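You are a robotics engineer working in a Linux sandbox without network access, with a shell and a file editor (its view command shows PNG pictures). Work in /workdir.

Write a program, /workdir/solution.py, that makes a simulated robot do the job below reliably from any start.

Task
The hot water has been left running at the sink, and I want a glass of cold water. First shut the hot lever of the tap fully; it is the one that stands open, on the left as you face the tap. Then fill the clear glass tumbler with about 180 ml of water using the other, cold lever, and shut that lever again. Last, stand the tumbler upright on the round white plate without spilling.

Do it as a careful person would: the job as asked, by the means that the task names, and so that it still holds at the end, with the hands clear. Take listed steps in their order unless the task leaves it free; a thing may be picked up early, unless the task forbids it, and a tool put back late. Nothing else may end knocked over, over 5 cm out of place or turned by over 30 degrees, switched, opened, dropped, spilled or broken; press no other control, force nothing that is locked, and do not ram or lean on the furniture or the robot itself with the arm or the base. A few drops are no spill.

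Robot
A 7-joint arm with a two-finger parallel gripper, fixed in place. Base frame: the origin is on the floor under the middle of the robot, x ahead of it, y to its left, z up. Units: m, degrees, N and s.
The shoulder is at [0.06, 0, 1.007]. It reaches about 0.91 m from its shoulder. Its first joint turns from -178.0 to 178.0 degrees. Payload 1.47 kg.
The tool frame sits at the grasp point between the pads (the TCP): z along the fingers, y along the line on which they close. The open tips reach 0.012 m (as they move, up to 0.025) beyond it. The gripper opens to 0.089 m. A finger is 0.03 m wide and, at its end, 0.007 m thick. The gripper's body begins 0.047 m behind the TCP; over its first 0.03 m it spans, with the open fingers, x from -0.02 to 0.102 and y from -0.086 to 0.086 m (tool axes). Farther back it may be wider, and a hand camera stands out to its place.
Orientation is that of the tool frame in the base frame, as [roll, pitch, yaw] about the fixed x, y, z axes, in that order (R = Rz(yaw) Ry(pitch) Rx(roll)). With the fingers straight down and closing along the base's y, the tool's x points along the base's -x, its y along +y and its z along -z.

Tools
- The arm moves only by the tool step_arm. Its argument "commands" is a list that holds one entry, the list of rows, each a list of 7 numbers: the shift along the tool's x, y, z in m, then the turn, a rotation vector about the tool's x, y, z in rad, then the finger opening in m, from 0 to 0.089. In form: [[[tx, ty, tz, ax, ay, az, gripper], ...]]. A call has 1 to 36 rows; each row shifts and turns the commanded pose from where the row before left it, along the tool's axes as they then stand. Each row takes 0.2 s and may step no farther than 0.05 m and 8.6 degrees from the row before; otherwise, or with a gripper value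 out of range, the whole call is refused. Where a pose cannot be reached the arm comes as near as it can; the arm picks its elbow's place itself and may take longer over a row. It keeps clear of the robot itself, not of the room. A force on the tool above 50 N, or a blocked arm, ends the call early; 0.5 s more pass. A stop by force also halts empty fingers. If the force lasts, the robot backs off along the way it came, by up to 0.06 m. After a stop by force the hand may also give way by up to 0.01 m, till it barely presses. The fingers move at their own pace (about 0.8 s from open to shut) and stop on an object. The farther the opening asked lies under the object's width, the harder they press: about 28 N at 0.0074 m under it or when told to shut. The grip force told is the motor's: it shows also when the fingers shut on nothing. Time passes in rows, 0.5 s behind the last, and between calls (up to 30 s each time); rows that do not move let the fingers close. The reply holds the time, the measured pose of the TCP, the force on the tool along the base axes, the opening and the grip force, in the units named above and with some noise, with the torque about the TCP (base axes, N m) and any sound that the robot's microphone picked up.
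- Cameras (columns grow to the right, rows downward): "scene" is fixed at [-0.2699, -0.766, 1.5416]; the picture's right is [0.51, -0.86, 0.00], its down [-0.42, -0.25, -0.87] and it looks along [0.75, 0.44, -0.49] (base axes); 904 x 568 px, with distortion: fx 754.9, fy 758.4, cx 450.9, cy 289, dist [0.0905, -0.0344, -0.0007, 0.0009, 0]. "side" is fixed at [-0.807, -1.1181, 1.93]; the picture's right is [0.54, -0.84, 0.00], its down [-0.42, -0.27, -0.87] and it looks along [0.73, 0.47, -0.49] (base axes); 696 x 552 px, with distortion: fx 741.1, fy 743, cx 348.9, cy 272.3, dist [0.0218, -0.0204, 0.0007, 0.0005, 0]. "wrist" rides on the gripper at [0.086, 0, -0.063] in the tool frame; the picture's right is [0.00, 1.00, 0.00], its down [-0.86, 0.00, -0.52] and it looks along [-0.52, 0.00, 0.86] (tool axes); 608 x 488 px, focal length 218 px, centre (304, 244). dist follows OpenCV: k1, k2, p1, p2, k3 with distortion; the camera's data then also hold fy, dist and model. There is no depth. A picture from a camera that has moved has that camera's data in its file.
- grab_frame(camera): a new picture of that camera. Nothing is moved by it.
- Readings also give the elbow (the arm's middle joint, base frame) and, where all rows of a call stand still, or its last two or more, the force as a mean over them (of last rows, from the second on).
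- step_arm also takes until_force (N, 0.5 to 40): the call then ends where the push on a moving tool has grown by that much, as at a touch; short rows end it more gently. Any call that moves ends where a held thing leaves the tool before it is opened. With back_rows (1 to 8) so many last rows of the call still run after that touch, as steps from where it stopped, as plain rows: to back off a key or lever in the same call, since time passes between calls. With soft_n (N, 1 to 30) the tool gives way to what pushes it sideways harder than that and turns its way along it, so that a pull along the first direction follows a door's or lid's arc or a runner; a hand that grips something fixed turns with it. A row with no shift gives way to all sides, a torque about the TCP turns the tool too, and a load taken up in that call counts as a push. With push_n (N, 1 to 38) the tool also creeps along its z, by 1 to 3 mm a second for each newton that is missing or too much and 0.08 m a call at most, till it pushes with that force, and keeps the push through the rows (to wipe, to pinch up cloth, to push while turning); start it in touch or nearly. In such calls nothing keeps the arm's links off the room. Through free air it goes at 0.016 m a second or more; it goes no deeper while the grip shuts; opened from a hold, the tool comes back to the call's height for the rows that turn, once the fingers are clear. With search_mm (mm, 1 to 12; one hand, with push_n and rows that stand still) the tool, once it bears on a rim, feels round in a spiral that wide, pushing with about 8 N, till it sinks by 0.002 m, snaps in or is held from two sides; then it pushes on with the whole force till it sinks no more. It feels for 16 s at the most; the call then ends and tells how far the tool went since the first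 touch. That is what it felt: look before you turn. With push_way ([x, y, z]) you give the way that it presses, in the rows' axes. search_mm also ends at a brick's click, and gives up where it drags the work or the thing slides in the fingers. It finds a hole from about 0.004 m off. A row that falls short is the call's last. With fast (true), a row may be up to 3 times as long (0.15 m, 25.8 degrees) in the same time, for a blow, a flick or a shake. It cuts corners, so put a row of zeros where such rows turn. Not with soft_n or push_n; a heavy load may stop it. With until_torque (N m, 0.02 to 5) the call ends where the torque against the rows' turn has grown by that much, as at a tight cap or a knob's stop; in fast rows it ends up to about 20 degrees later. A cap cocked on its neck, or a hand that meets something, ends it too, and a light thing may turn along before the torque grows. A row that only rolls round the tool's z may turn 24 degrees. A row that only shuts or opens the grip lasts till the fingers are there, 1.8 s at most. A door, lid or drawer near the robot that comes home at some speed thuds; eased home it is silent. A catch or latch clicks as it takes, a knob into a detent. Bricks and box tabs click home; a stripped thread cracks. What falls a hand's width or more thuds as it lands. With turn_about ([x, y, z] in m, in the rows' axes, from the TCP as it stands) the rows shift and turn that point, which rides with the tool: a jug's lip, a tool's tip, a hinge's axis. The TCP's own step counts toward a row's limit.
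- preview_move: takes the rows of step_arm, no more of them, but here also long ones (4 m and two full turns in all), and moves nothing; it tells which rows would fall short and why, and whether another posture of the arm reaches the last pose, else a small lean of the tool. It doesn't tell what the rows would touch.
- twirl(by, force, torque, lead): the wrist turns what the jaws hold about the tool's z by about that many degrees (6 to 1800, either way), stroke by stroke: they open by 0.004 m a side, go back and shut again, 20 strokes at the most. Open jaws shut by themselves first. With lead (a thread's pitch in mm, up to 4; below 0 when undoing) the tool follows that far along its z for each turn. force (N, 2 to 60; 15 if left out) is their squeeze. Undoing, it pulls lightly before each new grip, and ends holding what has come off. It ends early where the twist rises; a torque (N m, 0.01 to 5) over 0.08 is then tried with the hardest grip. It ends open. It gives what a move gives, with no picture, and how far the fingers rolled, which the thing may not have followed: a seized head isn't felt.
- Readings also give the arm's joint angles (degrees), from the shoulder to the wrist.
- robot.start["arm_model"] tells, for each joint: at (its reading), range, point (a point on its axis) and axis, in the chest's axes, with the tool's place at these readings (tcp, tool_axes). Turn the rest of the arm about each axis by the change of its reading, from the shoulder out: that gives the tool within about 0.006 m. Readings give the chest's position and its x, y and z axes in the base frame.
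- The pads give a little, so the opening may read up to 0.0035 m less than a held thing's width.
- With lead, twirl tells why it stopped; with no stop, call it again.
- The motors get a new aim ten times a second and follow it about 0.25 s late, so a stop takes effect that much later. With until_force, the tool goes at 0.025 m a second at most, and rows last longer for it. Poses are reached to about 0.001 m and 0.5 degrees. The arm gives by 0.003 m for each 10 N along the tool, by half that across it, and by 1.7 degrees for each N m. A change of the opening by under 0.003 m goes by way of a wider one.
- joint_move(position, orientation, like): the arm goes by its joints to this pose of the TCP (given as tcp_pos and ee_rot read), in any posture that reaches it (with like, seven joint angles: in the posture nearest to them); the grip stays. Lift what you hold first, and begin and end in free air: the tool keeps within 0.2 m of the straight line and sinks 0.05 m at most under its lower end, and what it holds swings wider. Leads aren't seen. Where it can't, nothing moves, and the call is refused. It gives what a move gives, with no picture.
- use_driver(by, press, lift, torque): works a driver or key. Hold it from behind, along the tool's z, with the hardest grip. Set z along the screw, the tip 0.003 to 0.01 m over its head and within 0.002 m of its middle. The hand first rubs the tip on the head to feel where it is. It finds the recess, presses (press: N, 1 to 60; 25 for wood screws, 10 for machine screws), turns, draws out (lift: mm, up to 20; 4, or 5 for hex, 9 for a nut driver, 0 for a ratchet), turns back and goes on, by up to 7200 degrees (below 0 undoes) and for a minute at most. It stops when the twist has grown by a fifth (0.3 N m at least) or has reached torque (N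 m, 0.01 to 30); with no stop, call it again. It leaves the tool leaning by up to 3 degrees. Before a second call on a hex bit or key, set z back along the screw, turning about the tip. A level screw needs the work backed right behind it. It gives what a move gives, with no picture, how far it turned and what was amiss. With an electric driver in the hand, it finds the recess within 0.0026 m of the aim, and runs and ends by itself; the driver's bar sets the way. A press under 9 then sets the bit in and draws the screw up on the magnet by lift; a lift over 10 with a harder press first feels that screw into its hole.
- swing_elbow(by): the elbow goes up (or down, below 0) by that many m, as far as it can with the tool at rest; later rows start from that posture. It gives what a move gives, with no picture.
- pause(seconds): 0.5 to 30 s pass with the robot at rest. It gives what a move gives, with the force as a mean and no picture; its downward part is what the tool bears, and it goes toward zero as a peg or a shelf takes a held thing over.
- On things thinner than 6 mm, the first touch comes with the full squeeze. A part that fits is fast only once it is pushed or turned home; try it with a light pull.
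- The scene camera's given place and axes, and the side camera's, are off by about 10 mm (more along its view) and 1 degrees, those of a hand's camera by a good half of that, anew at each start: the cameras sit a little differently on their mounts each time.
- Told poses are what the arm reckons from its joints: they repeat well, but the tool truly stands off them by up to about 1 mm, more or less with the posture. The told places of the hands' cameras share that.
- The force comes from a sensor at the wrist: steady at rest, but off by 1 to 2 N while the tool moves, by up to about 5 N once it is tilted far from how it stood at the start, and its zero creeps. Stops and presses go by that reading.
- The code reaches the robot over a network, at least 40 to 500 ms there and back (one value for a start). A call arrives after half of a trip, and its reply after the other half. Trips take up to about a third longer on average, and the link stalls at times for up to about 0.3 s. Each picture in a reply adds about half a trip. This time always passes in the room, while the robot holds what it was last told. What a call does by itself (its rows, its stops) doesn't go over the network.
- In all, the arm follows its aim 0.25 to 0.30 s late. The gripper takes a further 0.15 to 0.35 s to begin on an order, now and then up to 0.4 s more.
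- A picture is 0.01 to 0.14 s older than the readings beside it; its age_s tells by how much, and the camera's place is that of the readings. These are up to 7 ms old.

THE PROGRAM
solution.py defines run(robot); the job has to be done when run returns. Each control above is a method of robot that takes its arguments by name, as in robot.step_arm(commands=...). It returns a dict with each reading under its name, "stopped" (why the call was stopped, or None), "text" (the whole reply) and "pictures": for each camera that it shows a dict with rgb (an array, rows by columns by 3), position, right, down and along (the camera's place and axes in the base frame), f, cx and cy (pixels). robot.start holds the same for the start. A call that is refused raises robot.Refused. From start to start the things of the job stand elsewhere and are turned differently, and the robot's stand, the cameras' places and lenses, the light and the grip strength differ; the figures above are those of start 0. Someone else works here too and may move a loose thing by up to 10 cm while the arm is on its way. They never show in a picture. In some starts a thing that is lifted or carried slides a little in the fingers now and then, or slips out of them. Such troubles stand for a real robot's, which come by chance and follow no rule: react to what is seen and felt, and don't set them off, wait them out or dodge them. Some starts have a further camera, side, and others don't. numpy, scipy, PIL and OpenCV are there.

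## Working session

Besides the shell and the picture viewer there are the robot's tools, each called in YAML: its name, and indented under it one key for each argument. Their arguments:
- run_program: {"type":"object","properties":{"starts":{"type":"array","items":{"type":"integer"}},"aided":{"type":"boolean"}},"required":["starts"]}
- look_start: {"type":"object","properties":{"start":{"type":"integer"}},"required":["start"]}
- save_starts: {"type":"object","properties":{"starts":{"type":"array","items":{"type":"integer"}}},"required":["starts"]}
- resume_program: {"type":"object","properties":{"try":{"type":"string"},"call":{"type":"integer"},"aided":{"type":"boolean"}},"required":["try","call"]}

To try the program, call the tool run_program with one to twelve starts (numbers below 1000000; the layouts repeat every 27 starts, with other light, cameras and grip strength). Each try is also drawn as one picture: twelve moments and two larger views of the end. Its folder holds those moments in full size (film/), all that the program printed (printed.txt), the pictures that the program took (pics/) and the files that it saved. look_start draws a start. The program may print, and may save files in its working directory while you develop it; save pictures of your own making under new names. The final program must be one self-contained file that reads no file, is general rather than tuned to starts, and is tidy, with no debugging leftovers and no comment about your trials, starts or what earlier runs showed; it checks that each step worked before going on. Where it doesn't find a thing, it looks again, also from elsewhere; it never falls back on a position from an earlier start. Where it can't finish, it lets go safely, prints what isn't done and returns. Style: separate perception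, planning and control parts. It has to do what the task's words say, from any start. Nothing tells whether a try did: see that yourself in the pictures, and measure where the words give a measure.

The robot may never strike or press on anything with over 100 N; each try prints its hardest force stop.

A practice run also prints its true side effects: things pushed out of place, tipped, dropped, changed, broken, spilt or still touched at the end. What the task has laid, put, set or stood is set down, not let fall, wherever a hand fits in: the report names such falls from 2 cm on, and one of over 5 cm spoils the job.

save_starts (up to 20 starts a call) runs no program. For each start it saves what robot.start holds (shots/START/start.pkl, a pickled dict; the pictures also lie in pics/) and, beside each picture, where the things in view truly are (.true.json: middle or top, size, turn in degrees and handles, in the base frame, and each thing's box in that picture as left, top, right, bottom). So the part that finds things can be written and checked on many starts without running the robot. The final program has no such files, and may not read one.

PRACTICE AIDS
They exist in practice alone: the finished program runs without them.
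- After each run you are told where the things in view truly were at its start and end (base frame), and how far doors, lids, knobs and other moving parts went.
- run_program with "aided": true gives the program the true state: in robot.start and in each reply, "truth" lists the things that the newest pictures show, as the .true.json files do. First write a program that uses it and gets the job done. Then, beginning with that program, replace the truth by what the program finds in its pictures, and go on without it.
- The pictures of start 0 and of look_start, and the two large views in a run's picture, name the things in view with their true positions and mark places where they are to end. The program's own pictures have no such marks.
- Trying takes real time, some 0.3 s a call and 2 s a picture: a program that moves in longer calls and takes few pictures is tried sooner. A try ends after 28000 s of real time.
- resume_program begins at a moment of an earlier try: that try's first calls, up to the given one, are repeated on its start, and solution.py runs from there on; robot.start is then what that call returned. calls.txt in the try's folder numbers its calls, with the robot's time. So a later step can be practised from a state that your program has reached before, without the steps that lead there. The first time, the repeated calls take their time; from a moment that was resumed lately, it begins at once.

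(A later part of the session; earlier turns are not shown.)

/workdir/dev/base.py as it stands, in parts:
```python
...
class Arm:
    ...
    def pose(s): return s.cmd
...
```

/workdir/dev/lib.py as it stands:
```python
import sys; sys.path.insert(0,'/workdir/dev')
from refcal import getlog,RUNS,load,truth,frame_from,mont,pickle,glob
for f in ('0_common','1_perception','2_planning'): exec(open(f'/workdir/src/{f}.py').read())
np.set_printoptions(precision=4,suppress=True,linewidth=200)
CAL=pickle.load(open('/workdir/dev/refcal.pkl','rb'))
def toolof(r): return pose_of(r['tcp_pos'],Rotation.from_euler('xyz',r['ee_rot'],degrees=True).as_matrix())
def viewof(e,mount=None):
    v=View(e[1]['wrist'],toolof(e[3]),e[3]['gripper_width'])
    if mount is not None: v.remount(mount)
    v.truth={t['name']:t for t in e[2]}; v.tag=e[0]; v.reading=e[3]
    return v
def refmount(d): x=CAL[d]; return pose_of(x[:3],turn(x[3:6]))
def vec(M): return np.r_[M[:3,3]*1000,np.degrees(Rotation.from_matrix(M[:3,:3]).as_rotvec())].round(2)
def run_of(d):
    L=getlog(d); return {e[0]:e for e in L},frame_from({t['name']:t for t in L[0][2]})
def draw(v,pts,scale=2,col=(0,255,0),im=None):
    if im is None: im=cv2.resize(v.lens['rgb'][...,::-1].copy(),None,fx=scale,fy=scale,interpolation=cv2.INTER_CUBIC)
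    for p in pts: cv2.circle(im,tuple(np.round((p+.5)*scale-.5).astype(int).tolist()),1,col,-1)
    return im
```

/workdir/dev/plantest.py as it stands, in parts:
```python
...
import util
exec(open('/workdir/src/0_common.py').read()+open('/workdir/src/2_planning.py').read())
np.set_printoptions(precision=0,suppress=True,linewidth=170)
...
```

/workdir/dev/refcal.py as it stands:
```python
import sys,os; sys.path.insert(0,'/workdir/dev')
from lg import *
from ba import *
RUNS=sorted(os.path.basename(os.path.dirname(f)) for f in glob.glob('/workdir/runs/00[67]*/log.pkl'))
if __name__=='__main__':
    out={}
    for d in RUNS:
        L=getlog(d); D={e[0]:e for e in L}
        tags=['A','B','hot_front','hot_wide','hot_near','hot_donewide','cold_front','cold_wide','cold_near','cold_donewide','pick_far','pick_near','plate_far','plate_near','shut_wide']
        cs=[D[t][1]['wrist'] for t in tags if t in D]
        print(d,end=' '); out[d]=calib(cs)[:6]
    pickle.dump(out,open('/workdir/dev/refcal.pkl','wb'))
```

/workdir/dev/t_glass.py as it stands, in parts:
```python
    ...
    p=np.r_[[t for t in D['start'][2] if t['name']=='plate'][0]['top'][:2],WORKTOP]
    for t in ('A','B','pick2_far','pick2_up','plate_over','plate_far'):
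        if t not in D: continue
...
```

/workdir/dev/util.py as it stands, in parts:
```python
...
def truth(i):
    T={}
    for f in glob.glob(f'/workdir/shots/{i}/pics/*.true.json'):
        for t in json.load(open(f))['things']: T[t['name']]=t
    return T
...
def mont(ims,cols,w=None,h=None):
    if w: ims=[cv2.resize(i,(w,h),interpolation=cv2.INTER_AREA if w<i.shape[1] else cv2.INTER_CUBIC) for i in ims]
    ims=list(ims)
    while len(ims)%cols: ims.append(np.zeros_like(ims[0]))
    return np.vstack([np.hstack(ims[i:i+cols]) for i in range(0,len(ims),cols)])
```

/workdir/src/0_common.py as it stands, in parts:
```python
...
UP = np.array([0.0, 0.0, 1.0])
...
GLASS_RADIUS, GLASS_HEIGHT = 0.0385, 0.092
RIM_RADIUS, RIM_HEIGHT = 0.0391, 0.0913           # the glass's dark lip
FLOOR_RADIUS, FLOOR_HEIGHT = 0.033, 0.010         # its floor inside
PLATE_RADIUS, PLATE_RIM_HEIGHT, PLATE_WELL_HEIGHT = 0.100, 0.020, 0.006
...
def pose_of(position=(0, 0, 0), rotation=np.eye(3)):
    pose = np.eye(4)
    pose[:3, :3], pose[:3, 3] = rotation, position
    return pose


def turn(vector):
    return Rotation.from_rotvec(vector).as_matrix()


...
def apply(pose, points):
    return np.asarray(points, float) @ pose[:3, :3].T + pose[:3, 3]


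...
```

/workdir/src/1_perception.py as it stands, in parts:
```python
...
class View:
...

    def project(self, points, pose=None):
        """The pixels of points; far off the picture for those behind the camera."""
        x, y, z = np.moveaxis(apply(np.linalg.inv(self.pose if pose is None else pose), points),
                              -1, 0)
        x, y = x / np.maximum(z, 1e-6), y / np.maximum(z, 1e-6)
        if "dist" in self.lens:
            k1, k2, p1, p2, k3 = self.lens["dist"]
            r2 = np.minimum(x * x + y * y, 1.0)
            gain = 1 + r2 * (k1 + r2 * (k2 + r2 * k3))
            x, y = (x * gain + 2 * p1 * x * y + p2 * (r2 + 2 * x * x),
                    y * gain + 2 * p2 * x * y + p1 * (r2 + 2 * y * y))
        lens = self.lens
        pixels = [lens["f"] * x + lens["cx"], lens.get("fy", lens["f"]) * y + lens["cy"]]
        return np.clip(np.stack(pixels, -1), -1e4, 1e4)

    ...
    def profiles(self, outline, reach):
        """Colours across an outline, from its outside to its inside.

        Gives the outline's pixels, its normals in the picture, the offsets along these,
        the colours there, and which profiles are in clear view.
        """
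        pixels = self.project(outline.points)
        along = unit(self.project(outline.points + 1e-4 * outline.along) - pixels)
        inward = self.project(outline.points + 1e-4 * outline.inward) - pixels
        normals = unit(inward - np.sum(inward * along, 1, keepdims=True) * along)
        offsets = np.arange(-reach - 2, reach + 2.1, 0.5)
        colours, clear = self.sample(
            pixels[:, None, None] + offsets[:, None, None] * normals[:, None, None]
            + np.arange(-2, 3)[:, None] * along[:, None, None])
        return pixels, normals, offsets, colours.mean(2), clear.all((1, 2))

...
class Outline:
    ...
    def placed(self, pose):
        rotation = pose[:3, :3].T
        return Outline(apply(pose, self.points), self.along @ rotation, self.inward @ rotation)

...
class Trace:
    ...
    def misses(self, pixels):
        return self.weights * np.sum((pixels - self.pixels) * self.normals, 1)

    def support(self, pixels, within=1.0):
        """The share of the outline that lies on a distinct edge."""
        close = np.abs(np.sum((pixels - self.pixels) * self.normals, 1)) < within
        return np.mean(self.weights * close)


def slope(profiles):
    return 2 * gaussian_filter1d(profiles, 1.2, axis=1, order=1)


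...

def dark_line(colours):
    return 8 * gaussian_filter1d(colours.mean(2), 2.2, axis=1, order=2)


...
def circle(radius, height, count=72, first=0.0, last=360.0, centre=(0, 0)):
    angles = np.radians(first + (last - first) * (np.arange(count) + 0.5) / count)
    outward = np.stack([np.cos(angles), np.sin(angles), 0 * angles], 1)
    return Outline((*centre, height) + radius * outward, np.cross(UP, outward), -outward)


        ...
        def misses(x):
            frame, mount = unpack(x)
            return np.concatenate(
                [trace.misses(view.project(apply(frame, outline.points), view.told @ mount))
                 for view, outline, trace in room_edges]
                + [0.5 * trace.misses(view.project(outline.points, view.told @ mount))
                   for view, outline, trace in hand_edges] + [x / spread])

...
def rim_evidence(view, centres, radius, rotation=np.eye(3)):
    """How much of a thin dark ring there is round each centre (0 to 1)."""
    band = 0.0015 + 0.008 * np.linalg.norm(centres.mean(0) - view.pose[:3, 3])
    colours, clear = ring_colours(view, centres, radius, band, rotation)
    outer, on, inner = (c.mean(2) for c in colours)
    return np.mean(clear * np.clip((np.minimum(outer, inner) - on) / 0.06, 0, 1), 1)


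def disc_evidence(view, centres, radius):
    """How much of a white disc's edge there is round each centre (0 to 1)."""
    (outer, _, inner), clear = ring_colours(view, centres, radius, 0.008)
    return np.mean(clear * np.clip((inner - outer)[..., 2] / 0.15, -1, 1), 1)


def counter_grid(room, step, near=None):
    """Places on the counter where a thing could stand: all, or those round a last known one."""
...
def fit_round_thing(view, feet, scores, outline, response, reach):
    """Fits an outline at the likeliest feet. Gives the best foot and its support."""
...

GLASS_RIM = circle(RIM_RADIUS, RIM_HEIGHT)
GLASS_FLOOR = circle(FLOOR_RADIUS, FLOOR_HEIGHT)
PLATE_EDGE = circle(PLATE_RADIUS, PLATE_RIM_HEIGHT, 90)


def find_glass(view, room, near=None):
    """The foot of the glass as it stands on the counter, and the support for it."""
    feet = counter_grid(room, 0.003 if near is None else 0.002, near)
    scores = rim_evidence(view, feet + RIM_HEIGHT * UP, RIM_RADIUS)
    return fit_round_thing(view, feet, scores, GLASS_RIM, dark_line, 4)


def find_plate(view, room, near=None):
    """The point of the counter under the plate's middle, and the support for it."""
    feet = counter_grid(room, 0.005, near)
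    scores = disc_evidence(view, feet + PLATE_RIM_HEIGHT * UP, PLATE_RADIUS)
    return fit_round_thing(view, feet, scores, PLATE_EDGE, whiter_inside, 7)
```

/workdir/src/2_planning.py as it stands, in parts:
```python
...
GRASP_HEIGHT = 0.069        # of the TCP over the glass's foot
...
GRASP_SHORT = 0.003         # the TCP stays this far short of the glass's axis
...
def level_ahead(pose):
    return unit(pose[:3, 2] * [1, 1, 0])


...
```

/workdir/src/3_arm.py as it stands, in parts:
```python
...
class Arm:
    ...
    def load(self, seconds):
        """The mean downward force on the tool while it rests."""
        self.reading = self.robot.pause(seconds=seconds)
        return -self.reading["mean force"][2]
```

View /workdir/v/p.png

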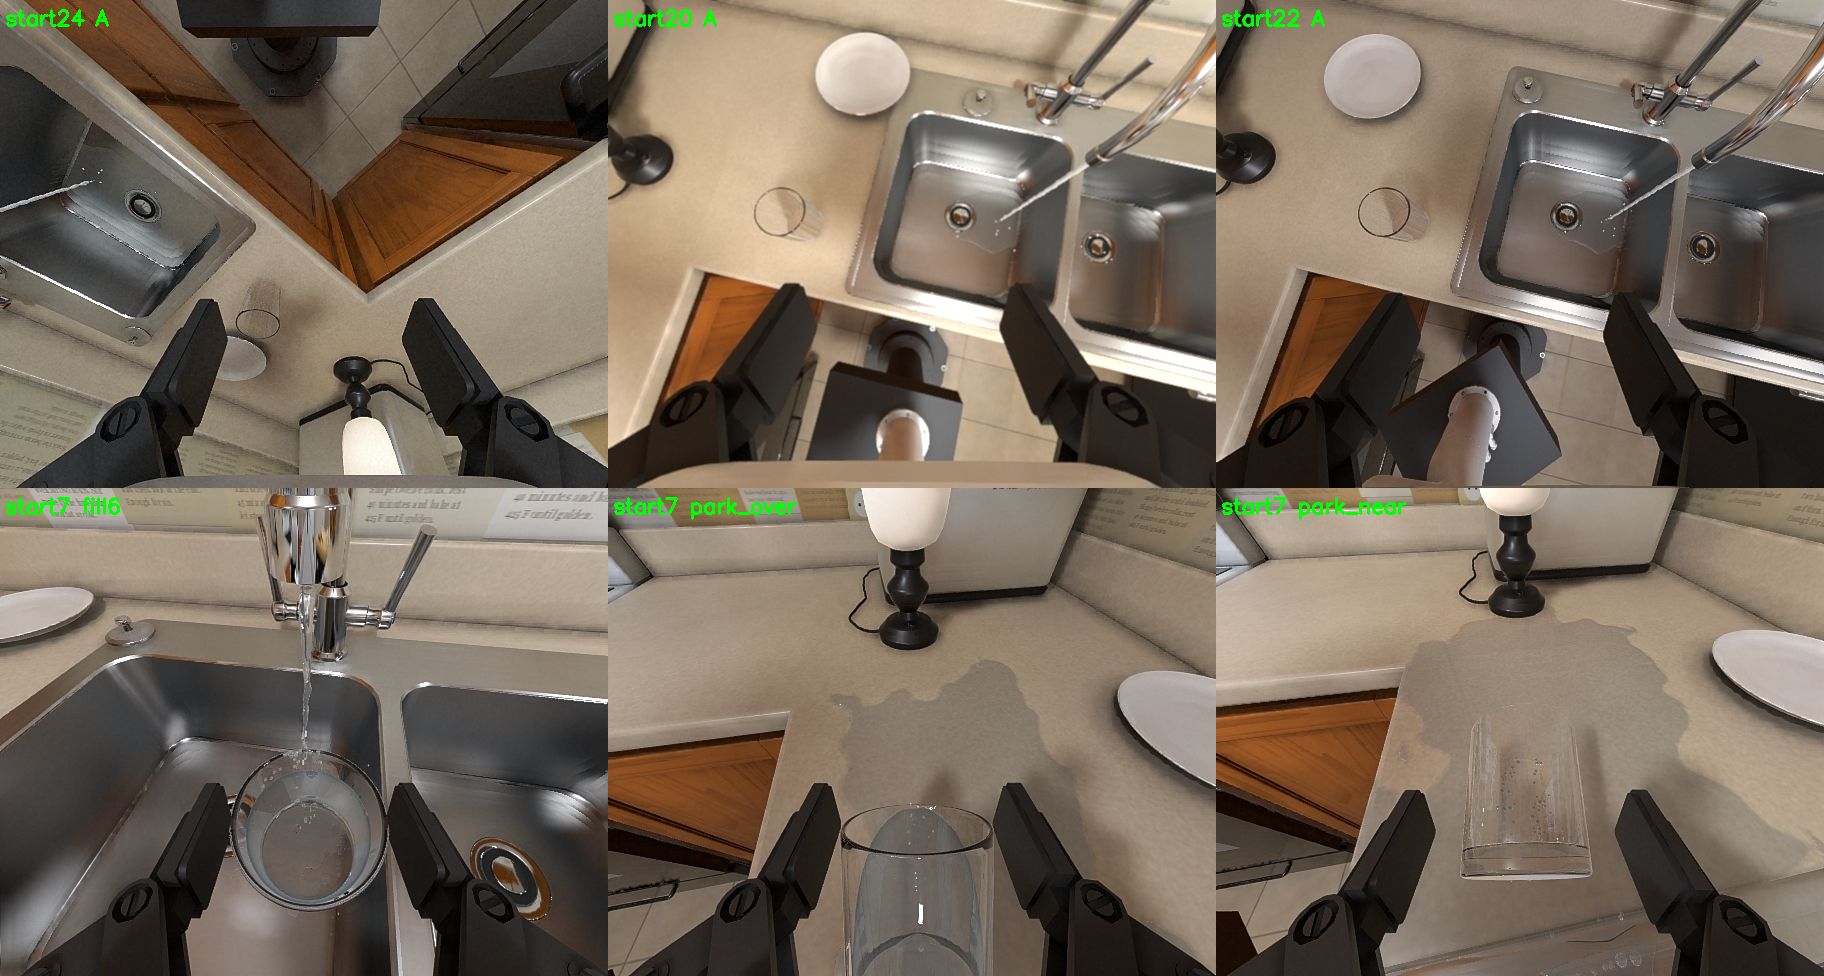

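```bash
cd /workdir; grep -h refused runs/00[67]*/printed.txt | cut -c1-300 | sort | uniq -c; grep -c refused runs/00[67]*/printed.txt; head -8 runs/007_start24/printed.txt | cut -c1-300
python3 - <<'E'
p='src/1_perception.py'; s=open(p).read()
s=s.replace("offsets = np.arange(-reach - 2, reach + 2.1, 0.5)","offsets = np.arange(-reach - 4, reach + 4.1, 0.5)")
s=s.replace('''def dark_line(colours):
    return 8 * gaussian_filter1d(colours.mean(2), 2.2, axis=1, order=2)
''','''def bluer_inside(colours):
    return slope(colours[..., 1:].mean(2) - colours[..., 0])


def dark_line(distance):
    """The response to the glass's lip, which looks thicker from nearer."""
    width = np.hypot(2.0, 0.3 / distance)
    return lambda colours: 1.6 * width ** 2 * gaussian_filter1d(colours.mean(2), width, 1, order=2)
''')
i=s.index("GLASS_RIM = circle")
s=s[:i]+'''GLASS_RIM = circle(RIM_RADIUS, RIM_HEIGHT)
PLATE_EDGE = circle(PLATE_RADIUS, PLATE_RIM_HEIGHT, 90)


def find_glass(view, room, near=None):
    """The foot of the glass as it stands on the counter, and the support for it."""
    feet = counter_grid(room, 0.003 if near is None else 0.002, near)
    scores = rim_evidence(view, feet + RIM_HEIGHT * UP, RIM_RADIUS)
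    lip = dark_line(view.distance(feet[np.argmax(scores)] + RIM_HEIGHT * UP))
    return fit_round_thing(view, feet, scores, GLASS_RIM, lip, 4)


def find_plate(view, room, near=None):
    """The point of the counter under the plate's middle, and the support for it."""
    feet = counter_grid(room, 0.005, near)
    scores = disc_evidence(view, feet + PLATE_RIM_HEIGHT * UP, PLATE_RADIUS)
    return fit_round_thing(view, feet, scores, PLATE_EDGE, whiter_inside, 7)


def find_held_glass(view, expected):
    """The glass's pose between the fingers, and the support for it.

    It may have slid down, forward or back from the expected pose, and swung about the pads.
    """
    across = view.tool[:3, 1]
    ahead = np.cross(across, UP) * np.sign(np.cross(across, UP) @ view.tool[:3, 2])
    forward, up = np.mgrid[-0.02:0.025:0.0015, -0.05:0.012:0.0015].reshape(2, -1, 1)
    centres = apply(expected, RIM_HEIGHT * UP) + forward * ahead + up * UP
    found = []
    for swing in np.radians(np.arange(-24, 25, 6)):
        rotation = turn(swing * across) @ expected[:3, :3]
        scores = rim_evidence(view, centres, RIM_RADIUS, rotation)
        found.append((scores.max(), centres[np.argmax(scores)], rotation))
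    _, centre, rotation = max(found, key=lambda entry: entry[0])

    def posed(x):
        axes = turn(x[3] * across + x[4] * ahead) @ rotation
        return pose_of(centre + x[:3] - RIM_HEIGHT * axes[:, 2], axes)

    x, spread = np.zeros(5), np.array([0.005, 0.005, 0.005, 0.1, 0.01])
    for reach in (5, 3):
        trace = view.trace(GLASS_RIM.placed(posed(x)), reach, dark_line(view.distance(centre)))
        x = least_squares(
            lambda x: np.r_[trace.misses(view.project(apply(posed(x), GLASS_RIM.points))),
                            x / spread], x, loss="cauchy", x_scale=spread).x
    return posed(x), trace.support(view.project(apply(posed(x), GLASS_RIM.points)), 1.5)


def inner_radius(height):
    return np.interp(height, (FLOOR_HEIGHT, GLASS_HEIGHT), (FLOOR_RADIUS, MOUTH_RADIUS))


def level_scores(view, glass):
    heights = np.arange(FLOOR_HEIGHT + 0.002, GLASS_HEIGHT - 0.008, 0.0005)
    scores = []
    for height in heights:
        edge = circle(inner_radius(height), 0.0).placed(pose_of(apply(glass, height * UP)))
        _, _, offsets, colours, clear = view.profiles(edge, 0)
        steps = bluer_inside(colours)[:, len(offsets) // 2]
        scores.append(np.mean(np.clip(steps[clear], -0.03, 0.03)) if clear.any() else 0.0)
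    return heights, np.array(scores)
'''
s=s.replace('''    def project(self, points, pose=None):''','''    def distance(self, point):
        return np.linalg.norm(point - self.pose[:3, 3])

    def project(self, points, pose=None):''')
s=s.replace("0.008 * np.linalg.norm(centres.mean(0) - view.pose[:3, 3])","0.008 * view.distance(centres.mean(0))")
open(p,'w').write(s)
p='src/0_common.py'; s=open(p).read()
s=s.replace("PLATE_RADIUS, PLATE_RIM","MOUTH_RADIUS = 0.0380\nPLATE_RADIUS, PLATE_RIM")
open(p,'w').write(s)
E
cat > dev/t_held.py <<'E'
from lib import *
import time
import matplotlib; matplotlib.use('Agg'); import matplotlib.pyplot as plt
FIT=pickle.load(open('fit.pkl','rb'))
def nominal(tool):
    a=level_ahead(tool); return pose_of(tool[:3,3]+GRASP_SHORT*a-GRASP_HEIGHT*UP)
fig,ax=plt.subplots(4,3,figsize=(18,12)); ax=ax.ravel()
for n,d in enumerate(RUNS):
    D,M=run_of(d); F,m=FIT[d]; t0=time.time(); print(d)
    for t in D:
        if not(t.startswith('fill') or t in('pick_in','pick_up','park_over','park_open','pick2_up','plate_over','plate_open')): continue
        v=viewof(D[t],m); e=nominal(v.tool); g,s=find_held_glass(v,e); a=level_ahead(v.tool); l=np.cross(UP,a)
        tr=v.truth.get('tumbler'); c=apply(g,[0,0,.046])
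        err=(c-tr['centre'])*1000 if tr else np.full(3,np.nan)
        h,sc=level_scores(v,g); ax[n].plot(h*1000,sc,label=t); ax[n].set_title(d)
        print(f"  {t:11s} s{s:.2f} drop {1000*(e[2,3]-g[2,3]):5.1f} err f {err@a:5.1f} l {err@l:5.1f} z {err[2]:5.1f} tilt f {np.degrees(g[:3,2]@a):5.1f} l {np.degrees(g[:3,2]@l):5.1f} true {tr and tr['tilt']} level {1000*h[sc.argmax()]:.1f} {sc.max():.4f}")
    print(time.time()-t0)
plt.tight_layout(); plt.savefig('/workdir/v/p.png',dpi=90)
E
cd dev; python3 t_held.py
```

```text
     10 refused it found no way there; nothing moved
runs/006_start16/printed.txt:2
runs/006_start3/printed.txt:0
runs/007_start0/printed.txt:0
runs/007_start11/printed.txt:0
runs/007_start13/printed.txt:1
runs/007_start2/printed.txt:1
runs/007_start20/printed.txt:0
runs/007_start22/printed.txt:0
runs/007_start24/printed.txt:5
runs/007_start5/printed.txt:0
runs/007_start7/printed.txt:2
runs/007_start9/printed.txt:0
refused it found no way there; nothing moved
refused it found no way there; nothing moved
refused it found no way there; nothing moved
refused it found no way there; nothing moved
refused it found no way there; nothing moved
A 2.9 err [0. 0.] F [-0.06, -0.24, -0.17] T [0.04, -0.01, -0.01] w 0.0887 0.0 q [  73  -30  -36   97  -18  107 -144] None [('hot ', 60.0), ('tumb', [0.622, 0.0, 0.96])]
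jump 9.1 err [0.0006 0.1414] F [0.4, -0.2, -0.2] T [-0.01, 0.02, -0.05] w 0.0887 0.1 q [-18 -10  10 120 -68  49  93] None [0. 8.] [-22. -10.  14. 120. -67.  48.  93.] 0.8
B 10.4 err [0.0006 0.2236] F [0.48, -0.18, -0.11] T [0.01, 0.03, -0.06] w 0.0887 0.0 q [-18 -10  10 120 -68  49  93] None [('hot ', 60.0), ('tumb', [0.622, 0.0, 0.96]), ('cold', 0.0)]Traceback (most recent call last):
  File "/workdir/dev/t_held.py", line 3, in <module>
    import matplotlib; matplotlib.use('Agg'); import matplotlib.pyplot as plt
    ^^^^^^^^^^^^^^^^^
ModuleNotFoundError: No module named 'matplotlib'
```

```bash
cd /workdir/dev; cat >> lib.py <<'E'
def plot(series,xr,yr,size=(600,300),title='',dots=False):
    im=np.full((size[1],size[0],3),255,np.uint8); cols=[(0,0,0),(200,0,0),(0,150,0),(0,0,220),(200,0,200),(0,150,200),(150,150,0),(120,120,120)]
    f=lambda x,y: np.stack([(np.asarray(x)-xr[0])/(xr[1]-xr[0])*size[0],size[1]-(np.asarray(y)-yr[0])/(yr[1]-yr[0])*size[1]],-1).astype(np.int32)
    cv2.polylines(im,[f(xr,[0,0])],False,(200,200,200))
    for i,(x,y) in enumerate(series):
        if dots:
            for p in f(x,y): cv2.circle(im,tuple(p.tolist()),2,cols[i%8],-1)
        else: cv2.polylines(im,[f(x,y)],False,cols[i%8],1,cv2.LINE_AA)
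    cv2.putText(im,title,(5,15),0,.5,(0,0,0)); cv2.rectangle(im,(0,0),(size[0]-1,size[1]-1),(0,0,0)); return im
def nominal(tool):
    a=level_ahead(tool); return pose_of(tool[:3,3]+GRASP_SHORT*a-GRASP_HEIGHT*UP)
E
python3 - <<'E'
s=open('t_held.py').read()
s=s.replace("import matplotlib; matplotlib.use('Agg'); import matplotlib.pyplot as plt\n","")
s=s.replace("fig,ax=plt.subplots(4,3,figsize=(18,12)); ax=ax.ravel()","ims=[]")
s=s.replace("print(d)\n","print(d); S=[]\n").replace("ax[n].plot(h*1000,sc,label=t); ax[n].set_title(d)","S.append((h*1000,sc))")
s=s.replace("print(time.time()-t0)","print(time.time()-t0); ims.append(plot(S,(10,85),(-.015,.03),title=d))")
s=s.replace("plt.tight_layout(); plt.savefig('/workdir/v/p.png',dpi=90)","cv2.imwrite('/workdir/v/p.png',mont(ims,3,600,300))")
open('t_held.py','w').write(s)
E
python3 t_held.py
```

```text
006_start16
  pick_in     s0.50 drop   2.9 err f   2.6 l  -2.2 z  -4.4 tilt f  11.9 l   0.0 true 0 level 25.5 0.0038
  pick_up     s0.49 drop   2.4 err f   1.6 l  -1.7 z  -3.3 tilt f   9.1 l   0.3 true 0 level 23.0 0.0063
  fill0       s0.49 drop   2.6 err f   1.6 l  -1.4 z  -4.7 tilt f  12.1 l  -0.0 true 0 level 55.5 0.0013
  fill1       s0.47 drop   3.3 err f   4.0 l  -0.8 z  -5.9 tilt f  17.2 l   0.2 true 0 level 32.0 0.0272
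  fill2       s0.42 drop   3.6 err f   3.9 l  -1.1 z  -6.1 tilt f  17.3 l   0.1 true 0 level 42.5 0.0071
  fill3       s0.57 drop  47.7 err f   2.5 l  -1.2 z -47.8 tilt f  -2.0 l   0.2 true 0 level 38.0 0.0045
  park_over   s0.69 drop  39.6 err f  15.0 l  -4.3 z -44.1 tilt f -22.9 l   3.6 true 0 level 15.5 0.0005
  park_open   s0.81 drop  42.1 err f  13.3 l  -3.6 z -45.2 tilt f -20.1 l   2.8 true 0 level 80.0 -0.0001
  pick2_up    s0.63 drop  39.8 err f  14.7 l  -3.6 z -43.4 tilt f -23.4 l   2.9 true 0 level 78.0 0.0003
  plate_over  s0.74 drop  48.1 err f   1.8 l  -2.1 z -48.1 tilt f  -1.1 l  -0.1 true 0 level 60.0 0.0091
  plate_open  s0.94 drop  43.6 err f  12.2 l  -3.1 z -46.0 tilt f -19.0 l   1.7 true 0 level 51.5 0.0011
1.8387746810913086
006_start3
  pick_in     s0.56 drop   1.3 err f   1.9 l   0.6 z  -1.3 tilt f  -0.5 l  -0.5 true 0 level 82.5 0.0011
  pick_up     s0.53 drop   1.4 err f   1.9 l  -0.3 z  -1.6 tilt f  -0.4 l  -0.4 true 0 level 12.0 0.0029
  fill0       s0.50 drop   1.2 err f   1.5 l   1.0 z  -1.4 tilt f  -0.8 l  -0.3 true 0 level 82.5 -0.0010
  fill1       s0.45 drop   1.2 err f   1.5 l   1.3 z  -0.7 tilt f  -0.9 l  -0.5 true 0 level 27.0 0.0096
  fill2       s0.40 drop   3.4 err f   3.1 l   0.9 z  -2.9 tilt f   2.5 l   0.2 true 0 level 39.0 0.0077
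  fill3       s0.45 drop   1.4 err f   1.7 l   1.0 z  -1.7 tilt f  -0.9 l  -0.5 true 0 level 51.5 0.0150
  fill4       s0.47 drop   1.5 err f   2.3 l   0.7 z  -1.8 tilt f  -1.0 l  -0.7 true 0 level 63.0 0.0157
  park_over   s0.68 drop  41.7 err f   5.5 l  -0.8 z -42.1 tilt f  -0.3 l  -0.2 true 0 level 12.0 -0.0037
  park_open   s0.85 drop  26.7 err f  24.8 l  -3.5 z -35.2 tilt f -32.8 l   5.2 true 0 level 83.5 0.0016
  pick2_up    s0.68 drop  41.8 err f   5.5 l  -0.9 z -41.1 tilt f  -0.5 l  -0.2 true 0 level 20.5 -0.0016
  plate_over  s0.68 drop  41.6 err f   5.8 l  -0.9 z -40.9 tilt f  -0.7 l  -0.2 true 0 level 56.5 0.0009
  plate_open  s0.86 drop  26.0 err f  25.4 l  -4.9 z -34.1 tilt f -33.4 l   5.3 true 0 level 83.5 0.0021
1.9296875
007_start0
  pick_in     s0.48 drop   6.4 err f   4.6 l  -0.1 z  -7.0 tilt f  12.3 l   0.1 true 0 level 70.5 0.0005
  pick_up     s0.42 drop   5.0 err f   2.2 l   0.2 z  -4.5 tilt f   6.9 l   0.0 true 0 level 75.5 -0.0003
  fill0       s0.51 drop   6.9 err f   7.3 l   0.4 z  -7.9 tilt f  11.6 l   0.1 true 1 level 83.0 0.0013
  fill1       s0.44 drop   7.1 err f   7.2 l  -0.3 z  -7.9 tilt f  12.3 l  -0.2 true 1 level 30.0 0.0049
  fill2       s0.44 drop   6.2 err f   6.2 l   0.3 z  -7.5 tilt f  12.4 l  -0.1 true 1 level 41.0 0.0063
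  fill3       s0.34 drop   5.3 err f   4.1 l  -0.0 z  -5.9 tilt f   6.8 l  -0.1 true 1 level 53.0 0.0086
  park_over   s0.40 drop   3.9 err f   2.2 l  -0.2 z  -3.8 tilt f   2.6 l   0.2 true 0 level 52.5 0.0100
  park_open   s0.47 drop   3.7 err f   2.1 l  -0.2 z  -3.1 tilt f   3.0 l  -0.1 true 0 level 53.5 0.0131
  pick2_up    s0.44 drop   4.6 err f   3.0 l  -0.2 z  -4.8 tilt f   6.0 l  -0.2 true 0 level 52.0 0.0113
  plate_over  s0.56 drop  53.0 err f   3.7 l   0.2 z -53.8 tilt f   0.4 l  -0.1 true 0 level 45.0 0.0007
  plate_open  s0.49 drop   7.7 err f   8.4 l  -0.2 z  -9.6 tilt f  15.7 l   0.1 true 0 level 83.5 0.0067
1.8110380172729492
007_start11
  pick_in     s0.53 drop   1.7 err f   0.7 l   0.6 z  -1.4 tilt f  -1.2 l  -0.3 true 0 level 81.5 0.0026
  pick_up     s0.46 drop   2.0 err f   1.1 l   0.2 z  -1.5 tilt f  -1.4 l  -0.2 true 0 level 82.5 0.0025
  fill0       s0.51 drop   2.1 err f   2.4 l  -0.2 z  -1.4 tilt f  -2.0 l  -0.3 true 0 level 67.0 0.0017
  fill1       s0.41 drop   4.5 err f   2.3 l   0.3 z  -4.8 tilt f   4.6 l  -0.0 true 0 level 28.0 0.0080
  fill2       s0.41 drop   4.3 err f   3.3 l   0.1 z  -3.7 tilt f   5.1 l  -0.1 true 0 level 39.5 0.0091
  fill3       s0.49 drop   2.0 err f   1.2 l  -0.7 z  -1.2 tilt f  -1.4 l  -0.3 true 0 level 50.5 0.0147
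  fill4       s0.55 drop  42.9 err f   2.6 l  -0.2 z -42.1 tilt f   0.5 l   0.4 true 0 level 12.0 -0.0001
  park_over   s0.66 drop  43.5 err f   2.5 l   0.3 z -43.6 tilt f  -0.4 l  -0.2 true 0 level 16.0 -0.0002
  park_open   s0.86 drop  43.6 err f   2.8 l   0.2 z -43.1 tilt f  -0.0 l  -0.1 true 0 level 18.0 -0.0005
  pick2_up    s0.67 drop  33.2 err f  19.4 l   4.3 z -39.9 tilt f -28.1 l  -5.0 true 0 level 54.5 0.0005
  plate_over  s0.66 drop  32.0 err f  20.0 l   4.2 z -39.0 tilt f -28.6 l  -5.2 true 0 level 56.5 -0.0006
  plate_open  s0.85 drop  43.4 err f   3.4 l   0.3 z -43.1 tilt f   0.0 l  -0.2 true 0 level 31.0 0.0003
1.9106652736663818
007_start13
  pick_in     s0.60 drop   0.8 err f   2.5 l   1.8 z  -1.1 tilt f  -0.9 l  -0.6 true 0 level 83.5 0.0005
  pick_up     s0.57 drop   0.5 err f   2.6 l   1.2 z  -0.9 tilt f  -0.4 l  -0.5 true 0 level 12.0 0.0026
  fill0       s0.47 drop   4.8 err f   4.5 l   1.2 z  -5.6 tilt f  11.9 l  -1.2 true 0 level 70.0 -0.0002
  fill1       s0.36 drop   3.8 err f   3.4 l   1.2 z  -4.8 tilt f  12.2 l  -0.1 true 0 level 31.5 0.0250
  fill2       s0.40 drop   4.4 err f   4.4 l   1.1 z  -5.3 tilt f  10.8 l  -0.7 true 0 level 42.0 0.0063
  fill3       s0.40 drop   3.3 err f   2.8 l   1.2 z  -3.3 tilt f   4.9 l  -0.0 true 0 level 53.0 0.0054
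  fill4       s0.55 drop  23.8 err f  22.4 l   1.1 z -31.2 tilt f -31.2 l  -0.0 true 0 level 83.5 0.0031
  park_over   s0.63 drop  37.8 err f   5.9 l   1.2 z -38.0 tilt f  -1.0 l  -0.2 true 0 level 22.5 -0.0005
  park_open   s0.83 drop  37.6 err f   5.4 l   1.1 z -37.8 tilt f  -0.4 l  -0.2 true 0 level 15.0 -0.0010
  pick2_up    s0.66 drop  25.7 err f  23.1 l   0.3 z -32.5 tilt f -30.2 l   2.0 true 0 level 83.5 0.0006
  plate_over  s0.65 drop  25.6 err f  22.4 l   0.3 z -33.3 tilt f -30.3 l   1.8 true 0 level 55.5 -0.0003
  plate_open  s0.82 drop  37.9 err f   4.1 l   1.3 z -37.8 tilt f   0.2 l  -0.1 true 0 level 37.0 0.0015
1.8224127292633057
007_start2
  pick_in     s0.48 drop   6.7 err f   5.0 l  -0.5 z  -8.6 tilt f  17.0 l   0.8 true 0 level 83.0 0.0023
  pick_up     s0.50 drop   7.3 err f   5.6 l  -0.2 z  -8.9 tilt f  17.4 l   0.2 true 0 level 82.5 0.0023
  fill0       s0.13 drop  -6.2 err f 137.2 l  86.0 z 219.0 tilt f -17.4 l  -0.0 true 87 level 80.0 0.0077
0.4533998966217041
007_start20
  pick_in     s0.50 drop   1.9 err f  -0.3 l  -0.0 z  -1.6 tilt f  -0.8 l  -0.6 true 0 level 72.5 0.0009
  pick_up     s0.46 drop   7.0 err f   6.1 l  -0.1 z  -8.1 tilt f  12.9 l  -0.1 true 0 level 37.0 0.0006
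  fill0       s0.47 drop   8.1 err f   8.4 l   0.2 z  -8.4 tilt f  12.3 l   0.1 true 0 level 52.0 0.0015
  fill1       s0.42 drop   6.1 err f   4.2 l  -0.7 z  -6.0 tilt f   5.9 l   0.2 true 0 level 26.0 0.0043
  fill2       s0.43 drop   7.0 err f   5.8 l  -0.7 z  -6.8 tilt f   9.8 l   0.0 true 0 level 35.5 0.0046
  fill3       s0.53 drop   2.8 err f   0.7 l  -0.5 z  -2.6 tilt f  -1.7 l  -0.3 true 0 level 47.0 0.0146
  fill4       s0.70 drop  32.3 err f  20.3 l   2.3 z -39.0 tilt f -30.9 l  -7.1 true 0 level 83.5 0.0051
  park_over   s0.66 drop  48.5 err f   2.8 l  -0.6 z -48.0 tilt f  -0.4 l  -0.2 true 0 level 12.0 -0.0000
  park_open   s0.92 drop  48.6 err f   1.8 l  -0.8 z -48.0 tilt f  -0.1 l  -0.1 true 0 level 12.0 -0.0009
  pick2_up    s0.67 drop  47.7 err f   2.6 l   0.0 z -47.9 tilt f  -0.6 l  -0.1 true 0 level 15.0 0.0004
  plate_over  s0.72 drop  47.4 err f   2.8 l  -0.8 z -48.1 tilt f   0.7 l  -0.1 true 0 level 21.0 -0.0010
  plate_open  s0.96 drop  48.0 err f   2.1 l  -0.6 z -47.9 tilt f   0.8 l  -0.1 true 0 level 35.0 -0.0010
1.814995288848877
007_start22
  pick_in     s0.60 drop   1.4 err f  -1.2 l  -2.3 z  -1.4 tilt f  -0.8 l   0.2 true 0 level 83.5 0.0023
  pick_up     s0.53 drop   1.5 err f  -1.1 l  -1.9 z  -1.7 tilt f  -0.9 l   0.0 true 0 level 83.5 0.0027
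  fill0       s0.53 drop   1.3 err f  -0.6 l  -2.4 z  -1.6 tilt f  -0.7 l  -0.4 true 0 level 64.5 0.0019
  fill1       s0.51 drop   1.3 err f  -0.7 l  -2.3 z  -1.7 tilt f  -0.7 l  -0.7 true 0 level 31.0 0.0161
  fill2       s0.49 drop   1.3 err f  -0.7 l  -2.3 z  -0.9 tilt f  -0.8 l  -0.5 true 0 level 46.0 0.0225
  fill3       s0.53 drop  40.4 err f   0.4 l  -6.2 z -40.3 tilt f   2.2 l   5.9 true 0 level 71.0 -0.0015
  park_over   s0.66 drop  44.2 err f   1.9 l  -2.0 z -44.0 tilt f  -0.1 l  -0.1 true 0 level 12.0 0.0004
  park_open   s0.86 drop  36.5 err f  15.1 l  -0.3 z -40.9 tilt f -24.9 l  -3.3 true 0 level 83.5 0.0015
  pick2_up    s0.66 drop  36.2 err f  15.2 l   0.2 z -40.9 tilt f -24.9 l  -2.9 true 0 level 83.5 0.0014
  plate_over  s0.68 drop  36.0 err f  15.4 l  -1.8 z -40.9 tilt f -24.9 l  -2.4 true 0 level 41.0 0.0013
  plate_open  s0.88 drop  44.3 err f   0.9 l  -3.0 z -44.0 tilt f  -0.1 l  -0.1 true 0 level 45.0 0.0006
1.6642096042633057
007_start24
  pick_in     s0.64 drop   0.1 err f   0.6 l  -0.4 z  -0.1 tilt f   0.4 l  -0.9 true 0 level 42.0 0.0009
  pick_up     s0.57 drop   0.3 err f   0.6 l  -0.3 z  -0.7 tilt f  -0.1 l  -0.8 true 0 level 13.5 0.0059
  fill0       s0.57 drop   0.8 err f   1.3 l   0.3 z  -0.8 tilt f  -1.1 l  -0.6 true 0 level 55.0 0.0025
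  fill1       s0.56 drop   0.8 err f   0.8 l   0.4 z  -0.9 tilt f  -0.6 l  -0.5 true 0 level 26.0 0.0144
  fill2       s0.56 drop   0.8 err f   1.0 l   0.6 z  -1.0 tilt f  -0.4 l  -0.6 true 0 level 37.0 0.0245
  fill3       s0.54 drop   0.8 err f   1.3 l   0.4 z  -0.4 tilt f  -0.5 l  -0.7 true 0 level 49.0 0.0250
  fill4       s0.62 drop  33.8 err f  19.9 l  -0.1 z -39.0 tilt f -27.5 l  -1.7 true 0 level 16.0 -0.0006
  park_over   s0.56 drop   0.5 err f   1.5 l  -0.5 z  -0.2 tilt f  -0.4 l  -0.6 true 0 level 59.0 0.0296
  park_open   s0.89 drop  46.2 err f   2.9 l  -0.8 z -45.8 tilt f   0.2 l  -0.2 true 0 level 15.0 0.0006
  pick2_up    s0.72 drop  36.5 err f  18.4 l  -4.5 z -42.2 tilt f -26.1 l   5.5 true 0 level 25.5 0.0006
  plate_over  s0.69 drop  35.9 err f  19.1 l  -3.5 z -41.8 tilt f -26.5 l   4.7 true 0 level 12.0 0.0000
  plate_open  s0.89 drop  45.4 err f   3.2 l  -0.6 z -45.4 tilt f   0.6 l  -0.2 true 0 level 43.0 0.0008
1.8685660362243652
007_start5
  pick_in     s0.50 drop   1.8 err f   2.1 l  -1.0 z  -1.4 tilt f  -0.8 l  -0.4 true 0 level 82.0 -0.0002
  pick_up     s0.50 drop   5.9 err f   7.4 l  -1.8 z  -6.4 tilt f  11.3 l   0.3 true 0 level 15.5 0.0047
  fill0       s0.66 drop  36.3 err f   2.2 l  -0.1 z  -1.9 tilt f  -1.7 l  -0.8 true 1 level 65.0 -0.0020
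  fill1       s0.63 drop  36.5 err f   1.7 l  -0.4 z  -2.0 tilt f  -1.3 l  -0.9 true 1 level 26.5 0.0124
  fill2       s0.60 drop  42.7 err f   5.0 l  -1.0 z  -3.6 tilt f  -4.0 l  -0.0 true 2 level 34.5 0.0049
  fill3       s0.53 drop  42.9 err f   5.6 l  -0.5 z  -3.8 tilt f  -5.4 l  -0.1 true 2 level 48.0 0.0049
  fill4       s0.64 drop  41.2 err f   1.0 l   0.1 z  -1.4 tilt f   2.5 l  -1.3 true 2 level 62.5 0.0209
  fill5       s0.57 drop  43.1 err f   6.6 l  -0.5 z  -3.6 tilt f  -6.5 l   0.1 true 2 level 75.0 0.0144
  fill6       s0.57 drop  45.3 err f   4.1 l  -0.9 z  -6.1 tilt f   1.1 l  -0.1 true 2 level 83.5 0.0039
  park_over   s0.20 drop  45.9 err f  18.7 l -50.8 z 162.3 tilt f  21.2 l  -0.0 true 0 level 13.0 0.0027
  park_open   s0.05 drop -15.3 err f 368.7 l  50.6 z 165.0 tilt f  18.4 l   0.0 true 0 level 50.0 0.0012
  pick2_up    s0.31 drop -11.8 err f  17.8 l   0.4 z 216.4 tilt f  -4.2 l  -0.1 true 0 level 21.5 0.0018
  plate_over  s0.25 drop   8.3 err f 531.4 l 125.5 z 199.7 tilt f  21.4 l   0.0 true 0 level 80.0 0.0205
  plate_open  s0.46 drop -18.7 err f 531.1 l 125.2 z 176.9 tilt f  19.0 l   0.1 true 0 level 81.0 0.0111
2.107194423675537
007_start7
  pick_in     s0.58 drop -11.6 err f  15.8 l  -0.4 z   4.6 tilt f -31.3 l   3.5 true 0 level 79.5 0.0048
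  pick_up     s0.56 drop   0.5 err f   0.9 l   2.2 z  -0.0 tilt f   0.0 l  -1.5 true 0 level 15.0 0.0039
  fill0       s0.68 drop  23.4 err f  17.0 l  -1.6 z   3.3 tilt f -29.4 l   3.2 true 2 level 83.0 0.0097
  fill1       s0.65 drop  34.6 err f   2.0 l   0.8 z  -1.4 tilt f  -1.5 l  -1.5 true 2 level 25.0 0.0239
  fill2       s0.65 drop  21.2 err f  20.0 l  -1.4 z   4.8 tilt f -32.5 l   2.7 true 1 level 82.0 0.0066
  fill3       s0.65 drop  20.8 err f  20.1 l  -1.5 z   5.3 tilt f -32.4 l   2.7 true 1 level 82.0 0.0067
  fill4       s0.64 drop  35.0 err f   2.0 l   1.3 z  -1.2 tilt f   0.1 l  -1.6 true 1 level 53.0 0.0264
  fill5       s0.64 drop  22.5 err f  23.8 l   0.0 z   5.0 tilt f -33.9 l   2.0 true 3 level 81.5 0.0062
  fill6       s0.65 drop  23.7 err f  23.6 l  -0.8 z   4.2 tilt f -33.4 l   2.1 true 3 level 80.0 0.0084
  park_over   s0.16 drop  30.5 err f   1.4 l   0.9 z  -8.5 tilt f  28.7 l  -0.1 true 56 level 49.5 0.0066
  park_open   s0.25 drop  46.3 err f  15.6 l  -0.1 z -29.1 tilt f   4.4 l   0.1 true 87 level 73.0 0.0007
  pick2_up    s0.05 drop  26.2 err f   7.8 l  -0.1 z  -3.1 tilt f -13.1 l   0.0 true 87 level 30.0 0.0017
  plate_over  s0.28 drop  -1.4 err f 232.7 l -189.2 z  49.8 tilt f  11.2 l  -0.5 true 87 level 27.5 0.0010
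  plate_open  s0.47 drop -21.3 err f 237.3 l -188.8 z  18.5 tilt f  15.9 l   0.0 true 87 level 82.5 0.0088
2.1178934574127197
007_start9
  pick_in     s0.60 drop   0.4 err f   0.6 l   1.5 z  -0.3 tilt f  -0.8 l  -0.6 true 0 level 68.0 0.0009
  pick_up     s0.53 drop -12.7 err f  16.9 l   1.2 z   5.1 tilt f -32.8 l  -0.1 true 0 level 80.0 0.0070
  fill0       s0.43 drop   3.2 err f   2.3 l   0.7 z  -2.9 tilt f   8.2 l  -0.1 true 0 level 22.5 0.0011
  fill1       s0.53 drop   0.5 err f   0.4 l   0.6 z  -0.0 tilt f  -0.2 l  -0.3 true 0 level 24.0 0.0186
  fill2       s0.51 drop   0.7 err f   0.6 l   0.2 z  -1.0 tilt f  -0.7 l  -0.3 true 0 level 33.5 0.0189
  fill3       s0.56 drop   0.7 err f   0.5 l   0.0 z  -0.3 tilt f  -0.6 l  -0.3 true 0 level 42.5 0.0232
  fill4       s0.54 drop   0.6 err f   0.6 l   0.3 z  -0.2 tilt f  -0.2 l  -0.4 true 0 level 51.5 0.0273
  fill5       s0.55 drop  45.6 err f   3.2 l  -0.1 z -45.9 tilt f  -0.3 l   0.3 true 0 level 24.5 0.0029
  park_over   s0.69 drop  36.4 err f  19.5 l   1.3 z -41.1 tilt f -26.7 l  -0.1 true 0 level 16.5 0.0000
  park_open   s0.88 drop  36.0 err f  19.6 l   1.2 z -40.9 tilt f -26.9 l  -0.1 true 0 level 12.0 -0.0006
  pick2_up    s0.56 drop   0.9 err f   1.7 l   1.2 z  -0.3 tilt f  -1.3 l  -0.3 true 0 level 60.0 0.0223
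  plate_over  s0.69 drop  44.7 err f   3.1 l   0.9 z -45.2 tilt f   0.2 l  -0.1 true 0 level 59.0 0.0033
  plate_open  s0.89 drop  35.7 err f  19.7 l   1.6 z -41.2 tilt f -27.4 l  -0.1 true 0 level 60.0 -0.0005
1.8783478736877441
```

View /workdir/v/p.png

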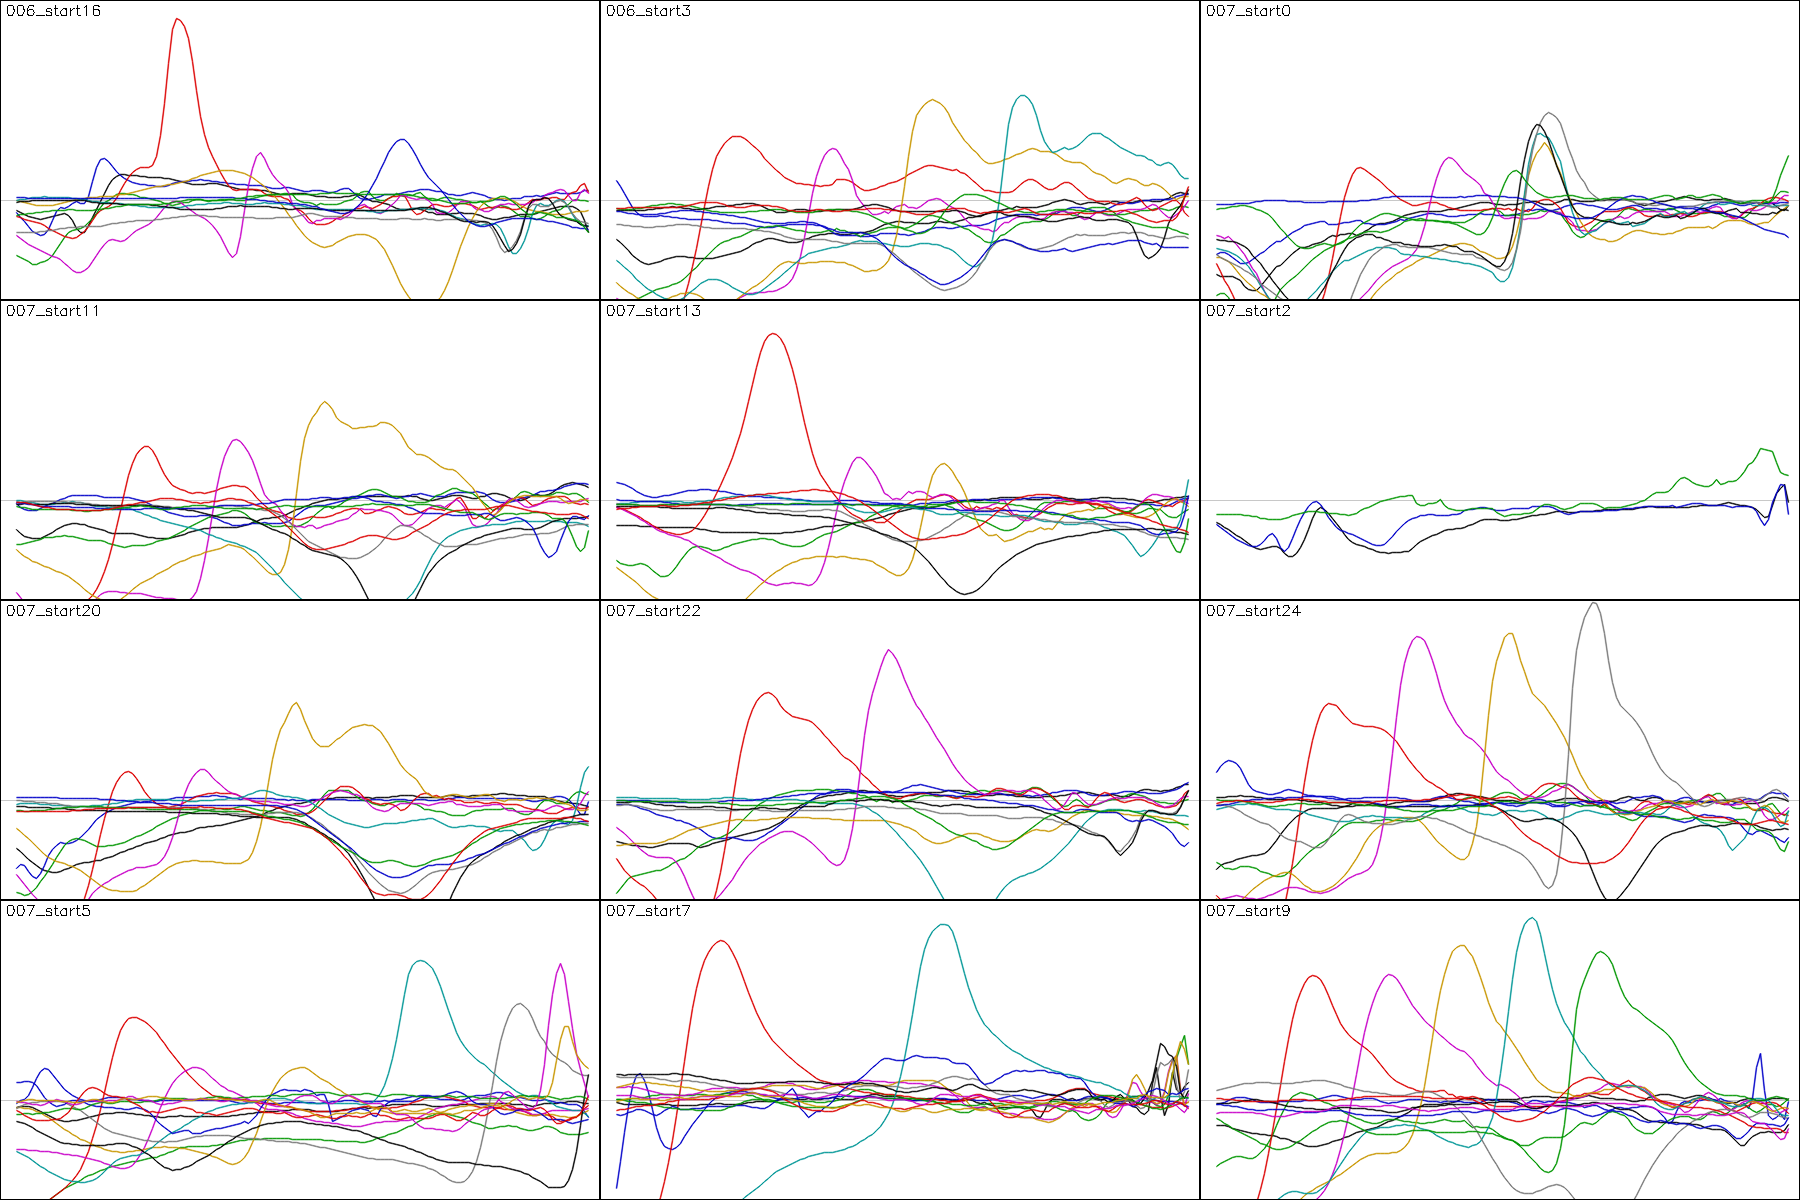

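```bash
cd /workdir/dev; cat > t_z.py <<'E'
from lib import *
FIT=pickle.load(open('fit.pkl','rb')); ims=[]
for a in sys.argv[1:]:
    d,tags=a.split(':'); D,M=run_of(d); F,m=FIT[d]
    for t in tags.split(','):
        v=viewof(D[t],m); g=pose_of(np.array(v.truth['tumbler']['centre'])-.046*UP)
        im=cv2.resize(v.lens['rgb'][...,::-1].copy(),None,fx=3,fy=3,interpolation=cv2.INTER_CUBIC)
        im=np.clip(im*1.4,0,255).astype(np.uint8)
        cs,_=cv2.findContours(cv2.resize(v.clear,None,fx=3,fy=3).astype(np.uint8),cv2.RETR_LIST,cv2.CHAIN_APPROX_NONE); cv2.drawContours(im,cs,-1,(255,0,255),1)
        draw(v,v.project(apply(g,GLASS_RIM.points)),3,(0,255,0),im)
        tr=v.trace(GLASS_RIM.placed(g),5,dark_line(.09)); draw(v,tr.pixels[tr.weights>.5],3,(0,0,255),im)
        ims.append(im[200*3:430*3,190*3:420*3])
cv2.imwrite('/workdir/v/p.png',mont(ims,3,660,660))
E
python3 t_z.py 007_start0:pick_up,fill3 006_start16:fill2,park_over 007_start7:fill3 007_start20:fill3
```

```text
(no output)
```

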